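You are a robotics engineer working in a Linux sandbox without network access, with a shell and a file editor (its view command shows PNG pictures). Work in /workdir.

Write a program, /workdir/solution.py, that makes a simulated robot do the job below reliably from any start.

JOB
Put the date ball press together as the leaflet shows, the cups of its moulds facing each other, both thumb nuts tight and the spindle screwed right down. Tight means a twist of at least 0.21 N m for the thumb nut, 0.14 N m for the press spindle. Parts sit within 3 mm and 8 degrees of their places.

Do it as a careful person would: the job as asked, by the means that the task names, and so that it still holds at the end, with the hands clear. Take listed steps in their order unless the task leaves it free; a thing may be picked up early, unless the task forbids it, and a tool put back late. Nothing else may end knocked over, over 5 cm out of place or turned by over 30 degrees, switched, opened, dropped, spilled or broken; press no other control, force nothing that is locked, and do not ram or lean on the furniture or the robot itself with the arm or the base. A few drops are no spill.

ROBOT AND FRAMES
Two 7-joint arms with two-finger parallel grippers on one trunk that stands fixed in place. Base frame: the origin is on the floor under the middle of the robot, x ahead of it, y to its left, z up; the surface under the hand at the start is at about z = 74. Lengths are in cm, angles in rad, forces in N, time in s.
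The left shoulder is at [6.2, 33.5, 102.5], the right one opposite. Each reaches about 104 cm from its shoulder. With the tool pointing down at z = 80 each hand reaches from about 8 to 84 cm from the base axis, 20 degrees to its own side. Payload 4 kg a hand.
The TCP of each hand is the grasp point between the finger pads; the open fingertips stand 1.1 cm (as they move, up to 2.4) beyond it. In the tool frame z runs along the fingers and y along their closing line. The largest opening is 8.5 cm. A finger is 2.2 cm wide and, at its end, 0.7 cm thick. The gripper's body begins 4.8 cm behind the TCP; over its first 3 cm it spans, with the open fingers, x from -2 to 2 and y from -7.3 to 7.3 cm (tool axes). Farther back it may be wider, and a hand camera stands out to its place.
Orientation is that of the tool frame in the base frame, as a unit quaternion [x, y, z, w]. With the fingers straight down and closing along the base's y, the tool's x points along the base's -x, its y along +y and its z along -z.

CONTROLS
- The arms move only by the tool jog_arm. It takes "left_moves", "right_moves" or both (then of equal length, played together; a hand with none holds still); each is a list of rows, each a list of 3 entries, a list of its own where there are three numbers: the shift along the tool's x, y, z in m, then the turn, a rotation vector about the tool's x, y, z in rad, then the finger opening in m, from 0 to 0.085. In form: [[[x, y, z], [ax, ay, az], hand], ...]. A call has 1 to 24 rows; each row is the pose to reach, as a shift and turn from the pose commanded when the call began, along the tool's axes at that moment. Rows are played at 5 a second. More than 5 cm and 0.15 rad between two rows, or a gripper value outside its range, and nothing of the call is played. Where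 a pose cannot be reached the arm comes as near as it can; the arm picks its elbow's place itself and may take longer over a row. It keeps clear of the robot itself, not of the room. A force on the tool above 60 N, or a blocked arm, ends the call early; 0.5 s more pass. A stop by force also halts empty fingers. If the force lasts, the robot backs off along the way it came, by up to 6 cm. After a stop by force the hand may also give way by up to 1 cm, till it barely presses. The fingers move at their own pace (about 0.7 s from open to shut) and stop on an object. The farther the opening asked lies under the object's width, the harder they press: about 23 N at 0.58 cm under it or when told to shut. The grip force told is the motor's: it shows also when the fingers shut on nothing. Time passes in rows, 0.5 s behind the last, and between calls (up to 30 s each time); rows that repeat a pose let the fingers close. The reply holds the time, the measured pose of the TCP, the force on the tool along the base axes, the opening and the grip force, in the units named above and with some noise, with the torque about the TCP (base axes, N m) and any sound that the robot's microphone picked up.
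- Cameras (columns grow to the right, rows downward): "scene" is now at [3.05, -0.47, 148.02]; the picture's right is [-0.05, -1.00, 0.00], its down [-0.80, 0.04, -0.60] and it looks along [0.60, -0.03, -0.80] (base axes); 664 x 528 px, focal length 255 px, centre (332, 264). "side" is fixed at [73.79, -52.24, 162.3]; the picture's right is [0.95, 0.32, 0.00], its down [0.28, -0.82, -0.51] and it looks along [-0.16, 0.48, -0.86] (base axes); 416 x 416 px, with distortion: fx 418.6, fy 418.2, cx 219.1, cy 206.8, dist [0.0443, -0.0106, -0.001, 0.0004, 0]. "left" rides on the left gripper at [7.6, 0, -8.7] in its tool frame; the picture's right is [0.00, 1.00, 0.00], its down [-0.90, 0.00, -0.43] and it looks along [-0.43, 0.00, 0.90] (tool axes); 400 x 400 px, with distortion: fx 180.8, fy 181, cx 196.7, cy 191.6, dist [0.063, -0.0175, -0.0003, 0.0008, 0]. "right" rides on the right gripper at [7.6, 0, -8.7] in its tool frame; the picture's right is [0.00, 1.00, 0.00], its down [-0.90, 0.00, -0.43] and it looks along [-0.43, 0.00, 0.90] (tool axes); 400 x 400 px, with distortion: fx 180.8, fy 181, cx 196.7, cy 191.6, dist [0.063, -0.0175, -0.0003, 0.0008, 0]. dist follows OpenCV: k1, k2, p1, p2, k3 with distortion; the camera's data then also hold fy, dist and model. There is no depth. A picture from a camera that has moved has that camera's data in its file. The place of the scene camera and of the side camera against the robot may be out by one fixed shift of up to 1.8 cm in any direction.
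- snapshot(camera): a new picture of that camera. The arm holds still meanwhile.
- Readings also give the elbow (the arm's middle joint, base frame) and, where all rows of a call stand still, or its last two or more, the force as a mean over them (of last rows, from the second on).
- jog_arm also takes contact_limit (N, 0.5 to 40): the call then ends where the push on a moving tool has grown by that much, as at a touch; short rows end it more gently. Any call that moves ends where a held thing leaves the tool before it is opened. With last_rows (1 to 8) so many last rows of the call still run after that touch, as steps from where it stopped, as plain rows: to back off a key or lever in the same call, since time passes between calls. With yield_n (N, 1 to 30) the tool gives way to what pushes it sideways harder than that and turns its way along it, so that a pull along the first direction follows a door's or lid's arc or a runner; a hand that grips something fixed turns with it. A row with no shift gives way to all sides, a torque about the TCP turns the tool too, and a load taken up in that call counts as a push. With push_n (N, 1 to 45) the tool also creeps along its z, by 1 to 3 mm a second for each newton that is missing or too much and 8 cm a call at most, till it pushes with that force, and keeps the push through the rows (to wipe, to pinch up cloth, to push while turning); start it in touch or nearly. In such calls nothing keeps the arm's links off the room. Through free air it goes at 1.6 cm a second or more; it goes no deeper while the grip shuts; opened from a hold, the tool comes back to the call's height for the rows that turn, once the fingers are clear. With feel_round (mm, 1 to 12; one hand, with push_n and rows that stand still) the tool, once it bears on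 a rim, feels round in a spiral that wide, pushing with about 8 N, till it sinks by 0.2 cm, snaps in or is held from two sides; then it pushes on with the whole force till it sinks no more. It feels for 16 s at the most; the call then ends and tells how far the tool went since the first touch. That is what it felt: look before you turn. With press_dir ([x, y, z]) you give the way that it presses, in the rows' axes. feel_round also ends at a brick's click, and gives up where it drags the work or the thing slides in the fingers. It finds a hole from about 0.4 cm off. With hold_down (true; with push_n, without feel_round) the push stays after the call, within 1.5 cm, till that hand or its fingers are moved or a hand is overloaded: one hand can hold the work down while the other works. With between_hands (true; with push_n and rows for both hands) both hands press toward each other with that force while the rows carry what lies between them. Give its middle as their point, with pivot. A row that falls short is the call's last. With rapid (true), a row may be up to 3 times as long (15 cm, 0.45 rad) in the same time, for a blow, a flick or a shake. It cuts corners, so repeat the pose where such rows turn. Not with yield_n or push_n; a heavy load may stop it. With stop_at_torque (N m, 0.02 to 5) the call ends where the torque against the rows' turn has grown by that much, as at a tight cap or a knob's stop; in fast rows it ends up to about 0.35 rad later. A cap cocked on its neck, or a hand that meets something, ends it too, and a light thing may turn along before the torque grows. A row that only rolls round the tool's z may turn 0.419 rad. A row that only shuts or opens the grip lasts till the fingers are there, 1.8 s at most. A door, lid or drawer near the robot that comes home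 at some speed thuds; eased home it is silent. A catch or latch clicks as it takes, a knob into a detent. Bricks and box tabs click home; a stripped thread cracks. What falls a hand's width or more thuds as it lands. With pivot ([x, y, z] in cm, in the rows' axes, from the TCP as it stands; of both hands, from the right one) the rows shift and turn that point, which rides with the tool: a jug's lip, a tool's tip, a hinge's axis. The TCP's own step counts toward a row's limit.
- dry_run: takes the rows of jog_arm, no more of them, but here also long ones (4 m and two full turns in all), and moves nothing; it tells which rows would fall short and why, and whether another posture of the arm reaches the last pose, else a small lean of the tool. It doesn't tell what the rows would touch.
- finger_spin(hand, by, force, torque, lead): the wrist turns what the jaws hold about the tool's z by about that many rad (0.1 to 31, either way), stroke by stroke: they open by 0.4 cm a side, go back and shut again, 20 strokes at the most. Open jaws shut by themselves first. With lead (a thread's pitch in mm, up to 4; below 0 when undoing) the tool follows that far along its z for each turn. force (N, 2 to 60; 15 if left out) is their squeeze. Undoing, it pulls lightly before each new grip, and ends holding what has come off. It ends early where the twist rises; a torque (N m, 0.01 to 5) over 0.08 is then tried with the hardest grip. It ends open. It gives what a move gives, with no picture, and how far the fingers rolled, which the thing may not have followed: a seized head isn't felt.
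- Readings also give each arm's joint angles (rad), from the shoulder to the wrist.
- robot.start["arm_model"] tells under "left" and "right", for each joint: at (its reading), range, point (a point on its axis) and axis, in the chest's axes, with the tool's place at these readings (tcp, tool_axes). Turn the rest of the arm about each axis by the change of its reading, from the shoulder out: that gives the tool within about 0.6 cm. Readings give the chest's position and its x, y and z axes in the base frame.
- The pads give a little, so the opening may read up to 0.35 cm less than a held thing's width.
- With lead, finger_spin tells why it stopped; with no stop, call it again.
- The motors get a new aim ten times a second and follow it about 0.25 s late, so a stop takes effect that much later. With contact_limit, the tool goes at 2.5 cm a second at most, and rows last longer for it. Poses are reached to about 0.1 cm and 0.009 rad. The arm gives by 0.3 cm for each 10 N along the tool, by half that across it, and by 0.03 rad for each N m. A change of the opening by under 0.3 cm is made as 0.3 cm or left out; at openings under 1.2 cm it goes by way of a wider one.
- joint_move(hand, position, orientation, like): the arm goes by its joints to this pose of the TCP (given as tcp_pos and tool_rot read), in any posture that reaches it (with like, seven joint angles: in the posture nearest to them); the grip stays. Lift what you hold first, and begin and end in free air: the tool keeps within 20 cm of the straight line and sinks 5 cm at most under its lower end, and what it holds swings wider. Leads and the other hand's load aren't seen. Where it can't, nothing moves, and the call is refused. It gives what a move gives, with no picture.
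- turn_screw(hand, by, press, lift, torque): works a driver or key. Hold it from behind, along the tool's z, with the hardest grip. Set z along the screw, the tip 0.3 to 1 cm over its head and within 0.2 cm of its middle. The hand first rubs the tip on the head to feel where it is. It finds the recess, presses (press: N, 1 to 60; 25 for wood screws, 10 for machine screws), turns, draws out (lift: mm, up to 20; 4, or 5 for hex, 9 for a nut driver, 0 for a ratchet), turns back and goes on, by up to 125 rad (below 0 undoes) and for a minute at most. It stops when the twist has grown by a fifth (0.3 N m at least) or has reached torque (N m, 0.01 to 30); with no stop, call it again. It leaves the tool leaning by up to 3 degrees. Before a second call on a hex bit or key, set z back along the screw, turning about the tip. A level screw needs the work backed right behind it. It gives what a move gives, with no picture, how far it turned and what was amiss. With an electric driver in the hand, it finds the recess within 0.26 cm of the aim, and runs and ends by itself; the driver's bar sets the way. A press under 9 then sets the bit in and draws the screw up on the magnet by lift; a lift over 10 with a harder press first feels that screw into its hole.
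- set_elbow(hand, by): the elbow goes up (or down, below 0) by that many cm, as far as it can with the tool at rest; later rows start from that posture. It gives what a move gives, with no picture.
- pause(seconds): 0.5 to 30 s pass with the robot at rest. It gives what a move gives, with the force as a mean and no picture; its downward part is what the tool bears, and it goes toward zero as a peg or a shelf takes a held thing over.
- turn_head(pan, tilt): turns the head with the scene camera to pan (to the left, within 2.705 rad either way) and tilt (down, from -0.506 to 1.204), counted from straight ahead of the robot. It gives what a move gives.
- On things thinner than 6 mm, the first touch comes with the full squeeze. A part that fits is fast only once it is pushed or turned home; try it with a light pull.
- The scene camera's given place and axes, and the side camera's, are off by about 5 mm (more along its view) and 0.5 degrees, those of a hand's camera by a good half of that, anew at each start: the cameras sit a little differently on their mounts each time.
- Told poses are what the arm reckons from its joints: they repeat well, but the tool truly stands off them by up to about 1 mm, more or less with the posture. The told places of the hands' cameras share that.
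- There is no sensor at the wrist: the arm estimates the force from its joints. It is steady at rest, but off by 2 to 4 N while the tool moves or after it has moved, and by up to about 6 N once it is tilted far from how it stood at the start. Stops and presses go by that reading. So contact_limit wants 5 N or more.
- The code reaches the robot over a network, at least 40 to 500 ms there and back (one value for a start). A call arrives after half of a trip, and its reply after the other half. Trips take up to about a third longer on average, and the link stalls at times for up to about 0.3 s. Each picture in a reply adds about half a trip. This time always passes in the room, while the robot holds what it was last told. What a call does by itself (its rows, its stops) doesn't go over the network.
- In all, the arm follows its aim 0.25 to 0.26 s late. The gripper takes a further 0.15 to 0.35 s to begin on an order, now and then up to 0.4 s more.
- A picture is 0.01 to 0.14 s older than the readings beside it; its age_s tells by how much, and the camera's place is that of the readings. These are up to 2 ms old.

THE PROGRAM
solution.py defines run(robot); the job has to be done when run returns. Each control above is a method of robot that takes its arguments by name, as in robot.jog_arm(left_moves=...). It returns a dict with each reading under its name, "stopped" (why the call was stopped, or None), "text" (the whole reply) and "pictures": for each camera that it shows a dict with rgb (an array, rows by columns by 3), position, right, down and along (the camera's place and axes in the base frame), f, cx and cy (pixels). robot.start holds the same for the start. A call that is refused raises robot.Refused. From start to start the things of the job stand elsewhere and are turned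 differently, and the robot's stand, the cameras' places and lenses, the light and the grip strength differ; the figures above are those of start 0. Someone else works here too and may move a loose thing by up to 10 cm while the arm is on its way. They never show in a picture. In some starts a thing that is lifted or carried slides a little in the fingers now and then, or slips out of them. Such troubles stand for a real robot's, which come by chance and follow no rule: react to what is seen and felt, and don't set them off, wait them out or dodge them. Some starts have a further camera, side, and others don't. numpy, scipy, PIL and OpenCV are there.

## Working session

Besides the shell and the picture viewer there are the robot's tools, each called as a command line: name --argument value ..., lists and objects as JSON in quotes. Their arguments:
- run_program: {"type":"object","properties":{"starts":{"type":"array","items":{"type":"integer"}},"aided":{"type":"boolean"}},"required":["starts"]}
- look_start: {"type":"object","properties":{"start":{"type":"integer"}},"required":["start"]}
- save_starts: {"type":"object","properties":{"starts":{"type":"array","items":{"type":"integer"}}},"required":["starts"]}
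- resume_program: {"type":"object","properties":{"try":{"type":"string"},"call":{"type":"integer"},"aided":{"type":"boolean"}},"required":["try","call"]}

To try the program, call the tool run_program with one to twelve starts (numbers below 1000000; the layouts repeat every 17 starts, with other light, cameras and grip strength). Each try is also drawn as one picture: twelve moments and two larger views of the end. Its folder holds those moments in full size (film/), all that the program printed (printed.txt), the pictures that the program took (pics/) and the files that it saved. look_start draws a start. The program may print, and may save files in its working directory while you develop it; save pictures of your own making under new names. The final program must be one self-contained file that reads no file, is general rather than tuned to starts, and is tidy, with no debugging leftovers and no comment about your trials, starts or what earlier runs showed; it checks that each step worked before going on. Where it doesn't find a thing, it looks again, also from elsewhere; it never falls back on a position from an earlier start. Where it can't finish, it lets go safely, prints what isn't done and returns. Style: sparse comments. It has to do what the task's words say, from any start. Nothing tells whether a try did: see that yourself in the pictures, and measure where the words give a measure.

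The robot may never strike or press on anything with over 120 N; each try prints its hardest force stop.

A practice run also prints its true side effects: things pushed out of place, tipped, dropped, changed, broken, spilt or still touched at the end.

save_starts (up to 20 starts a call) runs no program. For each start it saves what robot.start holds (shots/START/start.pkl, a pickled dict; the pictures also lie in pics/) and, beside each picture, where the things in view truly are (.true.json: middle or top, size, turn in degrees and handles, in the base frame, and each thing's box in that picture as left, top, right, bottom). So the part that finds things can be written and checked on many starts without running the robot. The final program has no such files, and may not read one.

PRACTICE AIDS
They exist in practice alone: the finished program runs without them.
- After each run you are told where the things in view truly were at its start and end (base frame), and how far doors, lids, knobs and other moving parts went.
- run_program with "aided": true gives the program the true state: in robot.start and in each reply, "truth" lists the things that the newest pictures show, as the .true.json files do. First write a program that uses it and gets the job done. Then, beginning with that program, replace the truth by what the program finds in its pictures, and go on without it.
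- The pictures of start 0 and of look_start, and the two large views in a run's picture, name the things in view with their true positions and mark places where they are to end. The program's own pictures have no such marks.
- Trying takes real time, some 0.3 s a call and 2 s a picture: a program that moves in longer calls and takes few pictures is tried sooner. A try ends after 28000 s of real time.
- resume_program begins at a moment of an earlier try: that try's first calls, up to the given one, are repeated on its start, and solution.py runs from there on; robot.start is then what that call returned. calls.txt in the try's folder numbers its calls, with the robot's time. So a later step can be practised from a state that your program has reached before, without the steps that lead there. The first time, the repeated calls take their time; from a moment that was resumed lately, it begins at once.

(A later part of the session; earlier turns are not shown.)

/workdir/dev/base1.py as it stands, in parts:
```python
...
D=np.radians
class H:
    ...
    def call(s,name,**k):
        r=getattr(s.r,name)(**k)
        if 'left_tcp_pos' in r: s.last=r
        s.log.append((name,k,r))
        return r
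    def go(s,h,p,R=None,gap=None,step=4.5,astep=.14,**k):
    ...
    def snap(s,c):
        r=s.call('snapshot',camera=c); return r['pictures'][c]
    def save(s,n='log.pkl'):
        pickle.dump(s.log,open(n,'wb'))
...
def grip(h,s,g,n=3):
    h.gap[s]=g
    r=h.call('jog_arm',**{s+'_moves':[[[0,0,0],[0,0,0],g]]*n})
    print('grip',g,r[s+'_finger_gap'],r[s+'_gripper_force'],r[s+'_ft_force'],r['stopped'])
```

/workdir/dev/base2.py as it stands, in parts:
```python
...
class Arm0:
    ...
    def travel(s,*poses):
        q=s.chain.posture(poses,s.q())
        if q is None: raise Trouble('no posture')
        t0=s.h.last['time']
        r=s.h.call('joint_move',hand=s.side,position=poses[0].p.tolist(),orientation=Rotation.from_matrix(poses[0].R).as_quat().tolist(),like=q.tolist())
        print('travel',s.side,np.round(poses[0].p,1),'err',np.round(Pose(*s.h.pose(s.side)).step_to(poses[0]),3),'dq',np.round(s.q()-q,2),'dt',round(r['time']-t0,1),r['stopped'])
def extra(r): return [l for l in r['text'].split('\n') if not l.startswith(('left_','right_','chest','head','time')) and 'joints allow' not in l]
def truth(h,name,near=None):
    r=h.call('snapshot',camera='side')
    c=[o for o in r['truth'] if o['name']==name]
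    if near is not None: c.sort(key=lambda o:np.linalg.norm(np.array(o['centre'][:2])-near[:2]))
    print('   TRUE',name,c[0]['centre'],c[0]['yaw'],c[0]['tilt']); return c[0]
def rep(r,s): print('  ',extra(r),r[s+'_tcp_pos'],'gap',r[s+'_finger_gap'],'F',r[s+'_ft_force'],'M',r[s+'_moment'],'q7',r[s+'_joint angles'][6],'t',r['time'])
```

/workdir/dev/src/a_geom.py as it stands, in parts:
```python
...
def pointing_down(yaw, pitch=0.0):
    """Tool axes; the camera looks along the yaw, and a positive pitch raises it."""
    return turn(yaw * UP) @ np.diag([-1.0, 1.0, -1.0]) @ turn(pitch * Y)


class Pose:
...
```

```bash
cd /workdir && ls -la . dev dev/src runs && cat dev/src/a_geom.py && cat dev/kin.py
```

```text
.:
total 48
drwxr-xr-x  8 agent agent  4096 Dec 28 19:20 .
drwxr-xr-x 22 root  root   4096 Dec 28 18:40 ..
drwxr-xr-x  3 agent agent  4096 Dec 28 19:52 dev
drwxr-xr-x  2 agent agent  4096 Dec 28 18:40 pics
drwxr-xr-x 18 agent agent  4096 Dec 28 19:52 runs
drwxr-xr-x 19 agent agent  4096 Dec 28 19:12 shots
-rw-r--r--  1 agent agent 10974 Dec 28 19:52 solution.py
drwxr-xr-x  3 agent agent  4096 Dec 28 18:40 start0
drwxr-xr-x  2 agent agent  4096 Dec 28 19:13 tmp

dev:
total 88
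drwxr-xr-x 3 agent agent 4096 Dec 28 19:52 .
drwxr-xr-x 8 agent agent 4096 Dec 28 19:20 ..
-rw-r--r-- 1 agent agent 1626 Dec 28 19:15 base0.py
-rw-r--r-- 1 agent agent 2194 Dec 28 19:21 base1.py
-rw-r--r-- 1 agent agent 1419 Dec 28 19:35 base2.py
-rw-r--r-- 1 agent agent 1885 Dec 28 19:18 cam0.py
-rw-r--r-- 1 agent agent 1259 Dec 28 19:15 e1.py
-rw-r--r-- 1 agent agent 1433 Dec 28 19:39 e10.py
-rw-r--r-- 1 agent agent  451 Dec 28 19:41 e11.py
-rw-r--r-- 1 agent agent  798 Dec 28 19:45 e12.py
-rw-r--r-- 1 agent agent 1450 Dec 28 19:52 e13.py
-rw-r--r-- 1 agent agent 1280 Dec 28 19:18 e2.py
-rw-r--r-- 1 agent agent 1046 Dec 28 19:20 e3.py
-rw-r--r-- 1 agent agent 1009 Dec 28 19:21 e4.py
-rw-r--r-- 1 agent agent 1163 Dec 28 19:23 e5.py
-rw-r--r-- 1 agent agent 1526 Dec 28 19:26 e6.py
-rw-r--r-- 1 agent agent 1811 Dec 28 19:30 e7.py
-rw-r--r-- 1 agent agent 1479 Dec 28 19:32 e8.py
-rw-r--r-- 1 agent agent 1434 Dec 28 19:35 e9.py
-rw-r--r-- 1 agent agent 3706 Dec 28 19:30 kin.py
-rw-r--r-- 1 agent agent  765 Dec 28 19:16 mont.py
drwxr-xr-x 2 agent agent 4096 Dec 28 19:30 src

dev/src:
total 12
drwxr-xr-x 2 agent agent 4096 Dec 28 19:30 .
drwxr-xr-x 3 agent agent 4096 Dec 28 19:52 ..
-rw-r--r-- 1 agent agent 2205 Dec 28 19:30 a_geom.py

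runs:
total 72
drwxr-xr-x 18 agent agent 4096 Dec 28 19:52 .
drwxr-xr-x  8 agent agent 4096 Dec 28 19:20 ..
drwxr-xr-x  3 agent agent 4096 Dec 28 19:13 002_start4
drwxr-xr-x  4 agent agent 4096 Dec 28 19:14 003_start4
drwxr-xr-x  4 agent agent 4096 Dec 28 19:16 004_start4
drwxr-xr-x  4 agent agent 4096 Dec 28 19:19 005_start4
drwxr-xr-x  4 agent agent 4096 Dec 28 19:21 006_start4
drwxr-xr-x  4 agent agent 4096 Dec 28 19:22 007_start4
drwxr-xr-x  4 agent agent 4096 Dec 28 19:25 008_start4
drwxr-xr-x  4 agent agent 4096 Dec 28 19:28 009_start4
drwxr-xr-x  4 agent agent 4096 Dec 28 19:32 010_start4
drwxr-xr-x  4 agent agent 4096 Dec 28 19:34 011_start4
drwxr-xr-x  4 agent agent 4096 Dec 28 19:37 012_start4
drwxr-xr-x  4 agent agent 4096 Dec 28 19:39 013_start4
drwxr-xr-x  4 agent agent 4096 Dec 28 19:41 014_start4
drwxr-xr-x  4 agent agent 4096 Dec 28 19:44 015_start4
drwxr-xr-x  4 agent agent 4096 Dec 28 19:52 016_start4
drwxr-xr-x  4 agent agent 4096 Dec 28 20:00 017_start4
"""Assembles the date ball press. Lengths are in cm, in the base frame unless named otherwise."""
import cv2
import numpy as np
from scipy import ndimage
from scipy.spatial.transform import Rotation

X, Y, UP = np.eye(3)
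TABLE = 74.0
rad = np.radians


class Trouble(Exception):
    """A step went wrong; it may be tried again."""


# ---------------------------------------------------------------- geometry

def unit(v):
    v = np.asarray(v, float)
    return v / np.maximum(np.linalg.norm(v, axis=-1, keepdims=True), 1e-12)


def turn(w):
    return Rotation.from_rotvec(w).as_matrix()


def turn_between(a, b):
    axis = np.cross(a, b)
    if np.linalg.norm(axis) < 1e-9:
        axis = np.cross(a, X if abs(a[0]) < 0.9 else Y)
    return turn(unit(axis) * angle(a, b))


def angle(a, b):
    return float(np.arccos(np.clip(unit(a) @ unit(b), -1, 1)))


def heading(yaw):
    return np.array([np.cos(yaw), np.sin(yaw), 0.0])


def pointing_down(yaw, pitch=0.0):
    """Tool axes; the camera looks along the yaw, and a positive pitch raises it."""
    return turn(yaw * UP) @ np.diag([-1.0, 1.0, -1.0]) @ turn(pitch * Y)


class Pose:
    def __init__(self, p=(0, 0, 0), R=np.eye(3)):
        self.p, self.R = np.array(p, float), np.array(R, float)

    def __call__(self, points):
        return np.asarray(points, float) @ self.R.T + self.p

    def __matmul__(self, other):
        return Pose(self(other.p), self.R @ other.R)

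    def __add__(self, shift):
        return Pose(self.p + shift, self.R)

    @property
    def inverse(self):
        return Pose(-self.R.T @ self.p, self.R.T)

    @property
    def axis(self):
        return self.R[:, 2]

    @property
    def yaw(self):
        return float(np.arctan2(self.R[1, 0], self.R[0, 0]))

    @property
    def tilt(self):
        return angle(self.axis, UP)

    def nudged(self, step):
        return Pose(self.p + step[:3], turn(step[3:]) @ self.R)

    def step_to(self, other):
        return np.r_[other.p - self.p, Rotation.from_matrix(other.R @ self.R.T).as_rotvec()]

    def distance(self, other):
        return float(np.linalg.norm(other.p - self.p))


def level(x, y, z, yaw=0.0):
    return Pose([x, y, z], turn(yaw * UP))
class Chain:
    """Kinematics of one arm."""

    def __init__(self, model, chest):
        self.zero = np.array(model["at"])
        self.low, self.high = np.array(model["range"]).T
        self.points = chest(model["point"])
        self.axes = unit(np.array(model["axis"]) @ chest.R.T)
        self.tool = chest @ Pose(model["tcp"], Rotation.from_matrix(np.array(model["tool_axes"]).T).as_matrix())
        self.shoulder = self.points[1]
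        self.hand_length = np.linalg.norm(self.points[5] - self.tool.p)
        self.span = np.linalg.norm(self.points[3] - self.shoulder) + np.linalg.norm(self.points[5] - self.points[3])

    def forward(self, q):
        """The tool's pose and the joints' points and axes."""
        turns = turn(self.axes * (q - self.zero)[:, None])
        R, p, points, axes = np.eye(3), np.zeros(3), [], []
        for point, axis, M in zip(self.points, self.axes, turns):
            points.append(R @ point + p)
            axes.append(R @ axis)
            R = R @ M
            p = points[-1] - R @ point
        return Pose(p, R) @ self.tool, np.array(points), np.array(axes)

    def solve(self, pose, q, free=(0, 1, 2, 3, 4, 5, 6)):
        q, free, weight = np.array(q, float), list(free), np.array([1, 1, 1, 30, 30, 30]) / 30
        for _ in range(40):
            tool, points, axes = self.forward(q)
            error = tool.step_to(pose) * weight
            if np.abs(error).max() < 1e-3:
                return q
            J = (np.c_[np.cross(axes, tool.p - points), axes] * weight).T[:, free]
            step = J.T @ np.linalg.solve(J @ J.T + 1e-4 * np.eye(6), error)
            q[free] += step / max(1.0, np.abs(step).max() / 0.5)
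        return None

    def margin(self, q):
        return float(np.minimum(q - self.low, self.high - q).min())

    def in_reach(self, pose):
        return 27 < np.linalg.norm(pose.p - pose.axis * self.hand_length - self.shoulder) < self.span - 0.9

    def follow(self, q, poses):
        """The least room that the joints keep while the tool goes straight through the poses."""
        room, at = self.margin(q), self.forward(q)[0]
        for pose in poses:
            step = at.step_to(pose)
            n = int(max(np.linalg.norm(step[:3]) / 6, np.linalg.norm(step[3:]) / 0.4)) + 1
            for i in range(1, n + 1):
                q = self.solve(at.nudged(step * i / n), q)
                if q is None:
                    return -1.0
                room = min(room, self.margin(q))
            at = pose
        return room

    def posture(self, poses, near):
        """Joint angles with the elbow up for the first pose, from which the others can be reached."""
        if not all(map(self.in_reach, poses)):
            return None
        wrist = poses[0].p - poses[0].axis * self.hand_length - self.shoulder
        swing = np.arctan2(wrist[1], wrist[0]) * self.axes[0, 2]
        found = []
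        for swivel in (-0.6, -0.2, -1.0, 0.2):
            q = self.solve(poses[0], [swing + 0.3, 0.7, swivel, 1.4, 0.4, 1.0, near[6]], (0, 1, 3, 4, 5, 6))
            if q is None:
                continue
            for flip in (q, np.r_[q[:4], q[4] + np.pi, -q[5], q[6] + np.pi]):
                flip = (flip + np.pi) % (2 * np.pi) - np.pi
                if self.margin(flip) < 0.1 or flip[1] < 0 or abs(flip[4]) > 2.3:
                    continue
                room = self.follow(flip, poses[1:])
                if room > 0.1:
                    found.append((min(room, 0.35) * 8 - abs(swivel + 0.6) - 0.2 * np.abs(flip - near).sum(), flip))
                if room > 0.35 and len(found) == 1:
                    return flip
        return max(found, key=lambda f: f[0])[1] if found else None
```

```bash
cd /workdir && cat dev/base1.py dev/base2.py dev/e13.py dev/cam0.py dev/mont.py; ls shots/4 shots/4/pics; cat runs/017_start4/calls.txt | tail -20
```

```text
import numpy as np, pickle, os, sys
from scipy.spatial.transform import Rotation as Rot
R0=np.diag([-1.,1,-1])
def Rz(a): return Rot.from_euler('z',a).as_matrix()
def Ry(a): return Rot.from_euler('y',a).as_matrix()
def Rx(a): return Rot.from_euler('x',a).as_matrix()
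D=np.radians
class H:
    def __init__(s,robot):
        s.r=robot; s.last=robot.start; s.gap={'left':.085,'right':.085}; s.log=[]
    def pose(s,h):
        return np.array(s.last[h+'_tcp_pos']),Rot.from_quat(s.last[h+'_tool_rot']).as_matrix()
    def call(s,name,**k):
        r=getattr(s.r,name)(**k)
        if 'left_tcp_pos' in r: s.last=r
        s.log.append((name,k,r))
        return r
    def go(s,h,p,R=None,gap=None,step=4.5,astep=.14,**k):
        p0,Ra=s.pose(h)
        if R is None: R=Ra
        if gap is not None: s.gap[h]=gap
        d=Ra.T@(np.array(p,float)-p0); w=Rot.from_matrix(Ra.T@R).as_rotvec()
        n=int(max(1,np.ceil(np.linalg.norm(d)/step),np.ceil(np.linalg.norm(w)/astep)))
        m=min(n,24)
        rows=[[(d*(i+1)/n/100).tolist(),(w*(i+1)/n).tolist(),s.gap[h]] for i in range(m)]
        r=s.call('jog_arm',**{h+'_moves':rows},**k)
        if n>m and not r['stopped']: return s.go(h,p,R,gap,step,astep,**k)
        p1,R1=s.pose(h)
        print('go',h,np.round(p,2),'err',np.round(p1-p,2),np.round(Rot.from_matrix(R1@R.T).as_rotvec(),3),'stop',r['stopped'],'F',r[h+'_ft_force'],'M',r[h+'_moment'],'t',r['time'])
        return r
    def snap(s,c):
        r=s.call('snapshot',camera=c); return r['pictures'][c]
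    def save(s,n='log.pkl'):
        pickle.dump(s.log,open(n,'wb'))
def T(h,name,near=None):
    for n,k,r in [(0,0,h.r.start)]+h.log:
        for o in r.get('truth',[]):
            if o['name']==name and (near is None or np.linalg.norm(np.array(o['centre'][:2])-near)<3): best=o
    return best
def show(h,*names):
    r=h.call('snapshot',camera='side')
    for o in r['truth']:
        if o['name'] in names: print('   TRUE',o['name'],o['centre'],o['yaw'],o['tilt'],o['foot_top_z'])
def grip(h,s,g,n=3):
    h.gap[s]=g
    r=h.call('jog_arm',**{s+'_moves':[[[0,0,0],[0,0,0],g]]*n})
    print('grip',g,r[s+'_finger_gap'],r[s+'_gripper_force'],r[s+'_ft_force'],r['stopped'])
import pickle
class Arm0:
    def __init__(s,h,side):
        s.h=h; s.side=side; st=h.r.start
        m=st.get('arm_model') or pickle.load(open('/workdir/shots/4/start.pkl','rb'))['arm_model']
        s.chain=Chain(m[side],Pose(st['chest position'],np.array(st['chest axes']).T))
    def q(s): return np.array(s.h.last[s.side+'_joint angles'])
    def travel(s,*poses):
        q=s.chain.posture(poses,s.q())
        if q is None: raise Trouble('no posture')
        t0=s.h.last['time']
        r=s.h.call('joint_move',hand=s.side,position=poses[0].p.tolist(),orientation=Rotation.from_matrix(poses[0].R).as_quat().tolist(),like=q.tolist())
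        print('travel',s.side,np.round(poses[0].p,1),'err',np.round(Pose(*s.h.pose(s.side)).step_to(poses[0]),3),'dq',np.round(s.q()-q,2),'dt',round(r['time']-t0,1),r['stopped'])
def extra(r): return [l for l in r['text'].split('\n') if not l.startswith(('left_','right_','chest','head','time')) and 'joints allow' not in l]
def truth(h,name,near=None):
    r=h.call('snapshot',camera='side')
    c=[o for o in r['truth'] if o['name']==name]
    if near is not None: c.sort(key=lambda o:np.linalg.norm(np.array(o['centre'][:2])-near[:2]))
    print('   TRUE',name,c[0]['centre'],c[0]['yaw'],c[0]['tilt']); return c[0]
def rep(r,s): print('  ',extra(r),r[s+'_tcp_pos'],'gap',r[s+'_finger_gap'],'F',r[s+'_ft_force'],'M',r[s+'_moment'],'q7',r[s+'_joint angles'][6],'t',r['time'])
import time
def run(robot):
    h=H(robot); h.gap['left']=0.05; h.gap['right']=0.0
    L=Arm0(h,'left'); Rr=Arm0(h,'right')
    P=np.array([48.8,-.5,0]);R=pointing_down(D(-120))
    t=time.time()
    h.go('right',P+[0,0.05,93.1],R)
    h.go('right',P+[0,0.05,91],R,step=.15,contact_limit=5)
    print('real',time.time()-t);t=time.time()
    truth(h,'press spindle')
    print('real',time.time()-t);t=time.time()
    r=h.call('finger_spin',hand='right',by=12.57,force=15,torque=.2,lead=2); rep(r,'right')
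    print('real',time.time()-t);t=time.time()
    truth(h,'press spindle')
    h.snap('right')
    h.go('right',P+[0,0,99],gap=.045)
    R=pointing_down(D(-90),D(18)); c=np.array([64.7,-38.5,74.95])
    Rr.travel(Pose([60,-30,99],R))
    h.go('right',c-R[:,2]*12,R)
    h.go('right',c-R[:,2]*2.3,R)
    h.snap('right')
    grip(h,'right',0.)
    h.go('right',c+[0,0,20],R)
    R=pointing_down(D(-90));P=np.array([48.8,7.3,0])
    Rr.travel(Pose([50,-20,99],R))
    Rr.travel(Pose(P+[0,0,99],R))
    h.go('right',P+[0,0,90.5],R)
    h.snap('right')
    o=truth(h,'thumb nut',P)
    print('real',time.time()-t);t=time.time()
    if o['centre'][2]<86: return
    P[:2]+=P[:2]-o['centre'][:2]
    for off in (.35,.25,.15,0):
        h.go('right',P+[off,0,90.3],R)
        h.go('right',P+[off,0,89.8],R)
        h.go('right',P+[off,0,88],R,step=.15,contact_limit=5)
        o=truth(h,'thumb nut',P)
        if o['centre'][2]<86.95: break
    h.save()
import numpy as np, cv2, json
from PIL import Image
class Cam:
    def __init__(s,p):
        if isinstance(p,str):
            d=json.load(open(p+'.json')); d['rgb']=np.array(Image.open(p+'.png').convert('RGB')); p=d
        s.rgb=p['rgb']; s.c=np.array(p['position'],float)
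        R=np.array([p['right'],p['down'],p['along']],float).T
        u,_,v=np.linalg.svd(R); s.R=u@v
        s.K=np.array([[p['f'],0,p['cx']],[0,p.get('fy',p['f']),p['cy']],[0,0,1.]]); s.d=np.array(p.get('dist',[0]*5),float)
    def proj(s,P):
        P=np.array(P,float); q=(P.reshape(-1,3)-s.c)@s.R
        x=q[:,0]/q[:,2];y=q[:,1]/q[:,2];r=x*x+y*y;k1,k2,p1,p2,k3=s.d
        g=1+k1*r+k2*r*r+k3*r**3
        u=x*g+2*p1*x*y+p2*(r+2*x*x);v=y*g+p1*(r+2*y*y)+2*p2*x*y
        return np.stack([u*s.K[0,0]+s.K[0,2],v*s.K[1,1]+s.K[1,2]],-1).reshape(P.shape[:-1]+(2,))
    def ray(s,uv):
        n=cv2.undistortPoints(np.array(uv,float).reshape(-1,1,2),s.K,s.d).reshape(-1,2)
        return np.c_[n,np.ones(len(n))]@s.R.T
    def onz(s,uv,z):
        d=s.ray(uv); return s.c+d*((z-s.c[2])/d[:,2])[:,None]
    def ortho(s,c,yaw,w,h,res,z=None,R=None):
        a=np.arange(-w/2,w/2,res);b=np.arange(-h/2,h/2,res)
        if R is None:
            e1=np.array([np.cos(yaw),np.sin(yaw),0]);e2=np.array([np.sin(yaw),-np.cos(yaw),0])
        else: e1,e2=R
        P=np.array(c,float)+a[None,:,None]*e1+b[:,None,None]*e2
        uv=s.proj(P).astype(np.float32)
        return cv2.remap(s.rgb,uv[...,0],uv[...,1],cv2.INTER_CUBIC)
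def grid(im,res,w,h,step=1):
    im=im.copy()
    for x in np.arange(-int(w/2),w/2,step):
        u=int(round((x+w/2)/res)); cv2.line(im,(u,0),(u,12),(255,0,0),1); cv2.putText(im,'%d'%x,(u-5,24),0,.35,(255,0,0))
    for y in np.arange(-int(h/2),h/2,step):
        v=int(round((y+h/2)/res)); cv2.line(im,(0,v),(12,v),(255,0,0),1); cv2.putText(im,'%d'%y,(14,v+4),0,.35,(255,0,0))
    return im
import sys
from PIL import Image, ImageDraw
def mont(files,out,cols=3,scale=1.5,crop=None,label=True):
    ims=[]
    for f in files:
        im=Image.open(f).convert('RGB')
        if crop: im=im.crop(crop)
        im=im.resize((int(im.width*scale),int(im.height*scale)),Image.BICUBIC)
        if label: ImageDraw.Draw(im).text((3,3),f.replace('/workdir/','').replace('runs/','').replace('pics/',''),fill=(255,255,0))
        ims.append(im)
    w=max(i.width for i in ims);h=max(i.height for i in ims)
    W=Image.new('RGB',(w*min(cols,len(ims)),h*((len(ims)+cols-1)//cols)))
    for k,i in enumerate(ims): W.paste(i,((k%cols)*w,(k//cols)*h))
    W.save(out)
if __name__=='__main__':
    mont(sys.argv[3:],'/workdir/tmp/m.png',int(sys.argv[1]),float(sys.argv[2]))
shots/4:
pics
start.pkl

shots/4/pics:
000_left.json
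000_left.png
000_left.true.json
000_right.json
000_right.png
000_right.true.json
000_scene.json
000_scene.png
000_scene.true.json
000_side.json
000_side.png
000_side.true.json
189 571.2 s joint_move
190 572.4 s jog_arm
191 572.7 s snapshot
192 573.2 s snapshot
193 574.4 s jog_arm
194 575.5 s jog_arm
195 577.7 s jog_arm
196 578.0 s snapshot
197 579.2 s jog_arm
198 580.2 s jog_arm
199 582.2 s jog_arm
200 582.5 s snapshot
201 583.7 s jog_arm
202 584.6 s jog_arm
203 586.9 s jog_arm
204 587.2 s snapshot
205 588.4 s jog_arm
206 589.4 s jog_arm
207 591.5 s jog_arm
208 591.8 s snapshot
```

```bash
cd /workdir && ls runs/017_start4 runs/017_start4/film runs/016_start4; cat runs/017_start4/printed.txt; cat runs/016_start4/printed.txt; cat dev/e12.py; cat shots/4/pics/000_scene.true.json | head -c 2500
```

```text
runs/016_start4:
calls.txt
film
film.png
log.pkl
pics
printed.txt
solution.py

runs/017_start4:
calls.txt
film
film.png
log.pkl
pics
printed.txt
solution.py

runs/017_start4/film:
00_327s.png
01_390s.png
02_390s.png
03_436s.png
04_465s.png
05_465s.png
06_490s.png
07_490s.png
08_542s.png
09_571s.png
10_571s.png
11_592s.png
go right [48.8  -0.45 93.1 ] err [ 0.03  0.04 -0.04] [-0.     0.004 -0.003] stop None F [-1.8, -0.7, 0.2] M [-0.11, -0.23, 0.12] t 485.8
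go right [48.8  -0.45 91.  ] err [-0.11 -0.09  0.03] [-0.004 -0.005 -0.002] stop stopped in row 14 (right hand): the force on the tool changed by as much as was asked; the commanded pose now lies on the row's line, as far along as the tool got F [-1.8, -1.2, 2.0] M [-0.13, -0.22, 0.05] t 489.8
real 8.862739324569702
   TRUE press spindle [48.8, -0.6, 87.3] 90.0 0
real 1.3870198726654053
   ['fingers rolled: 12.566', 'strokes: 5'] [48.68, -0.56, 90.77] gap 6.72 F [-1.9, -1.2, 1.7] M [0.12, -0.28, 0.01] q7 -2.48 t 542.0
real 86.89391899108887
   TRUE press spindle [48.8, -0.6, 87.0] 90.0 0
go right [48.8 -0.5 99. ] err [-0.04  0.   -0.01] [-0.001 -0.003  0.   ] stop None F [-0.7, 0.0, 0.1] M [0.06, -0.09, -0.05] t 544.4
travel right [ 60. -30.  99.] err [ 0.04  -0.07   0.04   0.002 -0.003 -0.002] dq [ 0.01 -0.    0.02 -0.   -0.01  0.    0.01] dt 12.6 None
go right [ 64.7  -42.21  86.36] err [ 0.06 -0.07 -0.  ] [ 0.001 -0.003  0.001] stop None F [-1.7, -0.2, 1.2] M [-0.46, -0.34, -0.15] t 558.8
go right [ 64.7  -39.21  77.14] err [-0.04  0.05  0.05] [-0.     0.002 -0.004] stop None F [-1.3, 0.6, 1.9] M [-0.28, -0.08, 0.23] t 560.1
grip 0.0 2.6 38.1 [-1.3, 0.2, 1.7] None
go right [ 64.7  -38.5   94.95] err [-0.01 -0.01 -0.06] [ 0.001 -0.     0.001] stop None F [-0.9, 0.0, 0.4] M [-0.32, -0.18, 0.12] t 565.0
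travel right [ 50. -20.  99.] err [ 0.02  -0.07   0.05  -0.003 -0.     0.   ] dq [ 0.01 -0.01  0.03  0.   -0.02 -0.01  0.01] dt 2.8 None
travel right [48.8  7.3 99. ] err [-0.06   0.09  -0.03   0.001 -0.001 -0.003] dq [ 0.   -0.    0.01 -0.   -0.01  0.    0.01] dt 3.4 None
go right [48.8  7.3 90.5] err [-0.01  0.07  0.07] [ 0.003 -0.003 -0.006] stop None F [1.2, 0.1, 1.5] M [-0.02, 0.02, 0.04] t 572.4
   TRUE thumb nut [48.9, 7.4, 88.1] 23.0 1
real 29.1989803314209
go right [49.05  7.2  90.3 ] err [-0.05 -0.06 -0.12] [0.001 0.001 0.003] stop None F [0.3, 0.1, 0.8] M [-0.09, 0.1, 0.09] t 574.4
go right [49.05  7.2  89.8 ] err [0.07 0.06 0.01] [ 0.001 -0.001  0.003] stop None F [-0.3, -1.0, 0.7] M [-0.09, 0.1, 0.02] t 575.5
go right [49.05  7.2  88.  ] err [0.   0.04 1.46] [ 0.001 -0.001  0.003] stop stopped in row 7 (right hand): the force on the tool changed by as much as was asked; the commanded pose now lies on the row's line, as far along as the tool got F [-0.5, -1.3, 1.2] M [-0.15, 0.03, 0.0] t 577.7
   TRUE thumb nut [49.1, 7.3, 87.0] 24.0 1
go right [48.95  7.2  90.3 ] err [-0.02  0.    0.  ] [-0.007  0.001 -0.006] stop None F [-0.6, -0.4, 0.7] M [-0.09, -0.1, 0.14] t 579.2
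go right [48.95  7.2  89.8 ] err [-0.01 -0.01 -0.01] [0.001 0.001 0.003] stop None F [-0.9, -0.7, 1.6] M [0.0, 0.15, 0.04] t 580.2
go right [48.95  7.2  88.  ] err [ 0.08 -0.03  1.42] [0.001 0.001 0.003] stop stopped in row 6 (right hand): the force on the tool changed by as much as was asked; the commanded pose now lies on the row's line, as far along as the tool got F [-1.3, -1.7, 2.6] M [0.06, -0.08, 0.04] t 582.2
   TRUE thumb nut [49.1, 7.2, 87.0] 24.0 1
go right [48.85  7.2  90.3 ] err [-0.04  0.   -0.01] [-0.     0.003 -0.006] stop None F [-1.4, -1.6, 0.6] M [0.1, -0.06, -0.11] t 583.7
go right [48.85  7.2  89.8 ] err [-0.02 -0.01  0.07] [ 0.    -0.008  0.003] stop None F [-1.2, 0.2, 2.5] M [-0.16, -0.2, -0.02] t 584.6
go right [48.85  7.2  88.  ] err [-0.03  0.04  1.36] [0.001 0.001 0.003] stop stopped in row 7 (right hand): the force on the tool changed by as much as was asked; the commanded pose now lies on the row's line, as far along as the tool got F [-2.2, 0.0, 2.4] M [-0.22, -0.22, 0.1] t 586.9
   TRUE thumb nut [48.9, 7.3, 87.0] 24.0 1
go right [48.7  7.2 90.3] err [ 0.06 -0.07  0.  ] [0.001 0.001 0.003] stop None F [-1.8, -0.6, 0.6] M [0.02, -0.21, -0.06] t 588.4
go right [48.7  7.2 89.8] err [-0.05 -0.03 -0.03] [ 0.001  0.001 -0.006] stop None F [-1.1, -0.6, 1.7] M [-0.01, -0.13, 0.14] t 589.4
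go right [48.7  7.2 88. ] err [0.01 0.01 1.08] [ 0.003  0.    -0.006] stop stopped in row 6 (right hand): the force on the tool changed by as much as was asked; the commanded pose now lies on the row's line, as far along as the tool got F [-1.5, -1.0, 2.5] M [-0.08, -0.15, 0.01] t 591.5
   TRUE thumb nut [48.8, 7.3, 86.7] 23.0 0
go right [48.8 -8.3 88.3] err [ 0.01  0.01 -0.08] [-0.001  0.003 -0.   ] stop None F [-0.2, -0.9, 0.6] M [-0.01, -0.01, 0.06] t 328.1
   ['fingers rolled: 13.998', 'strokes: 6'] [48.65, -8.31, 87.86] gap 3.88 F [-0.1, -0.5, 0.6] M [0.06, -0.13, -0.03] q7 -2.562 t 390.5
   TRUE thumb nut [48.8, -8.3, 86.2] 151.0 0
   ['fingers rolled: 7.994', 'strokes: 4'] [48.7, -8.29, 87.6] gap 3.88 F [-0.8, -1.7, 1.1] M [0.25, -0.1, -0.01] q7 -1.377 t 435.9
   TRUE thumb nut [48.8, -8.3, 86.0] 52.0 0
   ['fingers rolled: 3.735', 'strokes: 4', 'stopped: the twist at the wrist rose to the torque asked for'] [48.68, -8.28, 87.61] gap 3.88 F [-0.9, -0.3, 1.3] M [-0.08, -0.33, -0.04] q7 -1.365 t 464.7
   TRUE thumb nut [48.8, -8.3, 85.9] -172.0 0
   TRUE press base [48.8, -0.5, 80.1] 90.0 0
go right [48.8 -8.3 95. ] err [ 0.   -0.08  0.03] [0. 0. 0.] stop None F [-1.4, -0.9, 1.2] M [0.05, -0.32, -0.05] t 467.4
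travel right [ 57.  -29.   92.7] err [ 0.    -0.02  -0.02   0.001 -0.002  0.002] dq [ 0.01 -0.    0.02 -0.   -0.02 -0.    0.01] dt 6.9 None
go right [ 57. -29.  82.] err [ 0.05  0.04 -0.04] [-0.001  0.002  0.   ] stop None F [-1.5, -0.4, 1.0] M [-0.08, -0.2, -0.05] t 476.1
grip 0.0 4.56 37.5 [-1.6, -0.7, 0.0] None
go right [ 57.  -29.   94.7] err [-0.11 -0.08 -0.04] [ 0.001 -0.002  0.007] stop None F [0.5, -0.5, 0.0] M [-0.19, 0.05, 0.06] t 480.1
travel right [48.8 -0.5 95. ] err [ 0.01  -0.04   0.05  -0.     0.004 -0.007] dq [ 0.01 -0.    0.02  0.   -0.01 -0.01  0.01] dt 2.7 None
go right [48.8 -0.5 93.6] err [ 0.   -0.09  0.06] [-0.     0.004 -0.002] stop None F [-1.4, -1.3, 0.5] M [-0.01, -0.16, -0.02] t 483.9
   TRUE press spindle [48.8, -0.6, 89.9] 90.0 1
def run(robot):
    h=H(robot); h.gap['left']=0.05; h.gap['right']=0.039
    L=Arm0(h,'left'); Rr=Arm0(h,'right')
    P=np.array([48.8,-8.3,0])
    h.go('right',P+[0,0,88.3])
    for by in (14,8,8):
        r=h.call('finger_spin',hand='right',by=by,force=15,torque=.27,lead=1.25); rep(r,'right')
        truth(h,'thumb nut',P)
        if r['stopped']: break
    truth(h,'press base')
    h.go('right',P+[0,0,95],gap=.07)
    c=np.array([57,-29,80.7])
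    R=pointing_down(D(-120))
    Rr.travel(Pose(c+[0,0,12],R))
    h.snap('right')
    h.go('right',c+[0,0,1.3],R)
    h.snap('right')
    grip(h,'right',0.)
    h.go('right',c+[0,0,14],R)
    P=np.array([48.8,-.5,0])
    Rr.travel(Pose(P+[0,0,95],R))
    h.go('right',P+[0,0,93.6],R)
    h.snap('right')
    truth(h,'press spindle')
    h.save()
{"time_s": 0.0, "things": [{"name": "press base", "centre": [62.6, -5.0, 80.1], "size": [22.0, 10.0, 12.3], "yaw": 74.0, "tilt": 0, "foot_top_z": [74.0, 86.3], "box": [285, 228, 367, 282]}, {"name": "lower mould", "centre": [50.0, 25.0, 75.8], "size": [18.8, 5.0, 2.2], "yaw": -9.0, "tilt": 5, "foot_top_z": [74.0, 77.7], "box": [190, 271, 232, 342]}, {"name": "upper mould", "centre": [66.2, 24.3, 76.2], "size": [18.8, 5.0, 2.5], "yaw": -98.0, "tilt": 0, "foot_top_z": [75.0, 77.5], "box": [186, 245, 258, 266]}, {"name": "bridge bar", "centre": [78.5, 16.0, 75.8], "size": [18.8, 3.0, 2.2], "yaw": -94.0, "tilt": 19, "foot_top_z": [74.0, 77.5], "box": [223, 221, 286, 230]}, {"name": "coil spring", "centre": [50.6, -25.6, 75.2], "size": [1.9, 1.8, 2.4], "yaw": 0.0, "tilt": 0, "foot_top_z": [74.0, 76.4], "box": [404, 285, 412, 296]}, {"name": "coil spring", "centre": [75.8, -32.0, 76.2], "size": [1.9, 1.8, 2.4], "yaw": 70.0, "tilt": 0, "foot_top_z": [75.0, 77.4], "box": [407, 216, 414, 225]}, {"name": "thumb nut", "centre": [60.5, -23.3, 75.7], "size": [2.8, 2.8, 1.5], "yaw": 23.0, "tilt": 0, "foot_top_z": [75.0, 76.5], "box": [387, 256, 397, 265]}, {"name": "thumb nut", "centre": [64.7, -38.5, 74.9], "size": [2.8, 2.8, 1.5], "yaw": 13.0, "tilt": 18, "foot_top_z": [73.7, 76.2], "box": [435, 243, 446, 253]}, {"name": "press spindle", "centre": [57.0, -29.0, 78.3], "size": [4.6, 4.6, 6.6], "yaw": 90.0, "tilt": 0, "foot_top_z": [75.0, 81.6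], "box": [410, 250, 428, 268]}, {"name": "peg board", "centre": [64.5, -29.0, 75.6], "size": [17.0, 25.0, 3.2], "yaw": -90.0, "tilt": 0, "foot_top_z": [74.0, 77.2], "box": [373, 220, 449, 290]}, {"name": "mould board", "centre": [65.9, 24.4, 74.5], "size": [22.0, 25.0, 1.0], "yaw": -98.0, "tilt": 0, "foot_top_z": [74.0, 75.0], "box": [170, 227, 270, 299]}]}
```

View /workdir/start0/pics/000_scene.png

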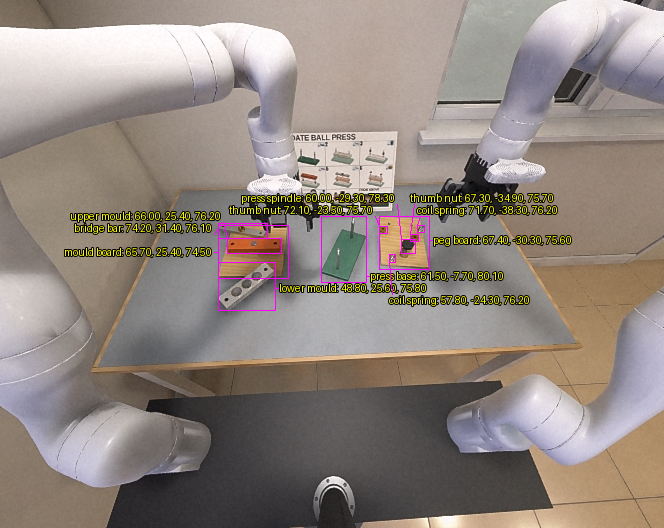

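```bash
cd /workdir && cat > dev/e14.py <<'EOF'
import time
def probe(h,name,P,n=14,d=.05):
    grip(h,'right',0.)
    z=[[0,0,0],[0,0,0],0.]
    r=h.call('jog_arm',right_moves=[z]*4); m0=r['right_moment'][2]
    for i in range(n):
        r=h.call('jog_arm',right_moves=[[[0,0,0],[0,0,d],0.]]*4)
        o=[o for o in h.call('snapshot',camera='side')['truth'] if o['name'] in(name,'press base')]
        o.sort(key=lambda o:np.linalg.norm(np.array(o['centre'][:2])-P[:2])+(o['name']!=name)*100)
        print('probe',round((i+1)*d,2),'dM',round(r['right_moment'][2]-m0,2),'q7',r['right_joint angles'][6],o[0]['yaw'],o[0]['centre'],'base',o[-1]['yaw'],extra(r))
def run(robot):
    h=H(robot); h.gap['left']=0.05; h.gap['right']=0.0
    h.last=h.call('pause',seconds=.5)
    L=Arm0(h,'left'); Rr=Arm0(h,'right')
    P=np.array([48.8,7.3,0])
    t=time.time()
    for k in range(4):
        r=h.call('finger_spin',hand='right',by=31,force=15,torque=.3,lead=1.25); rep(r,'right'); print(r['stopped'],r.keys(),time.time()-t)
        truth(h,'thumb nut',P)
        if 'rose' in r['text']: break
    probe(h,'thumb nut',P,10)
    grip(h,'right',.06)
    h.go('right',P+[0,0,97])
    P=np.array([48.8,-.6,0]);R=pointing_down(D(-90))
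    Rr.travel(Pose(P+[0,0,97],R))
    h.snap('right')
    h.go('right',P+[0,0,90.7],R)
    for k in range(6):
        r=h.call('finger_spin',hand='right',by=25,force=15,torque=.2,lead=1.5); rep(r,'right'); print(r['stopped'],time.time()-t)
        truth(h,'press spindle'); truth(h,'upper mould')
        if 'rose' in r['text']: break
    h.snap('right')
    probe(h,'press spindle',P,10)
    grip(h,'right',.07)
    h.go('right',P+[0,0,102])
    h.save()
EOF
cat dev/src/a_geom.py dev/kin.py dev/base1.py dev/base2.py dev/e14.py > solution.py
```

```text
(no output)
```

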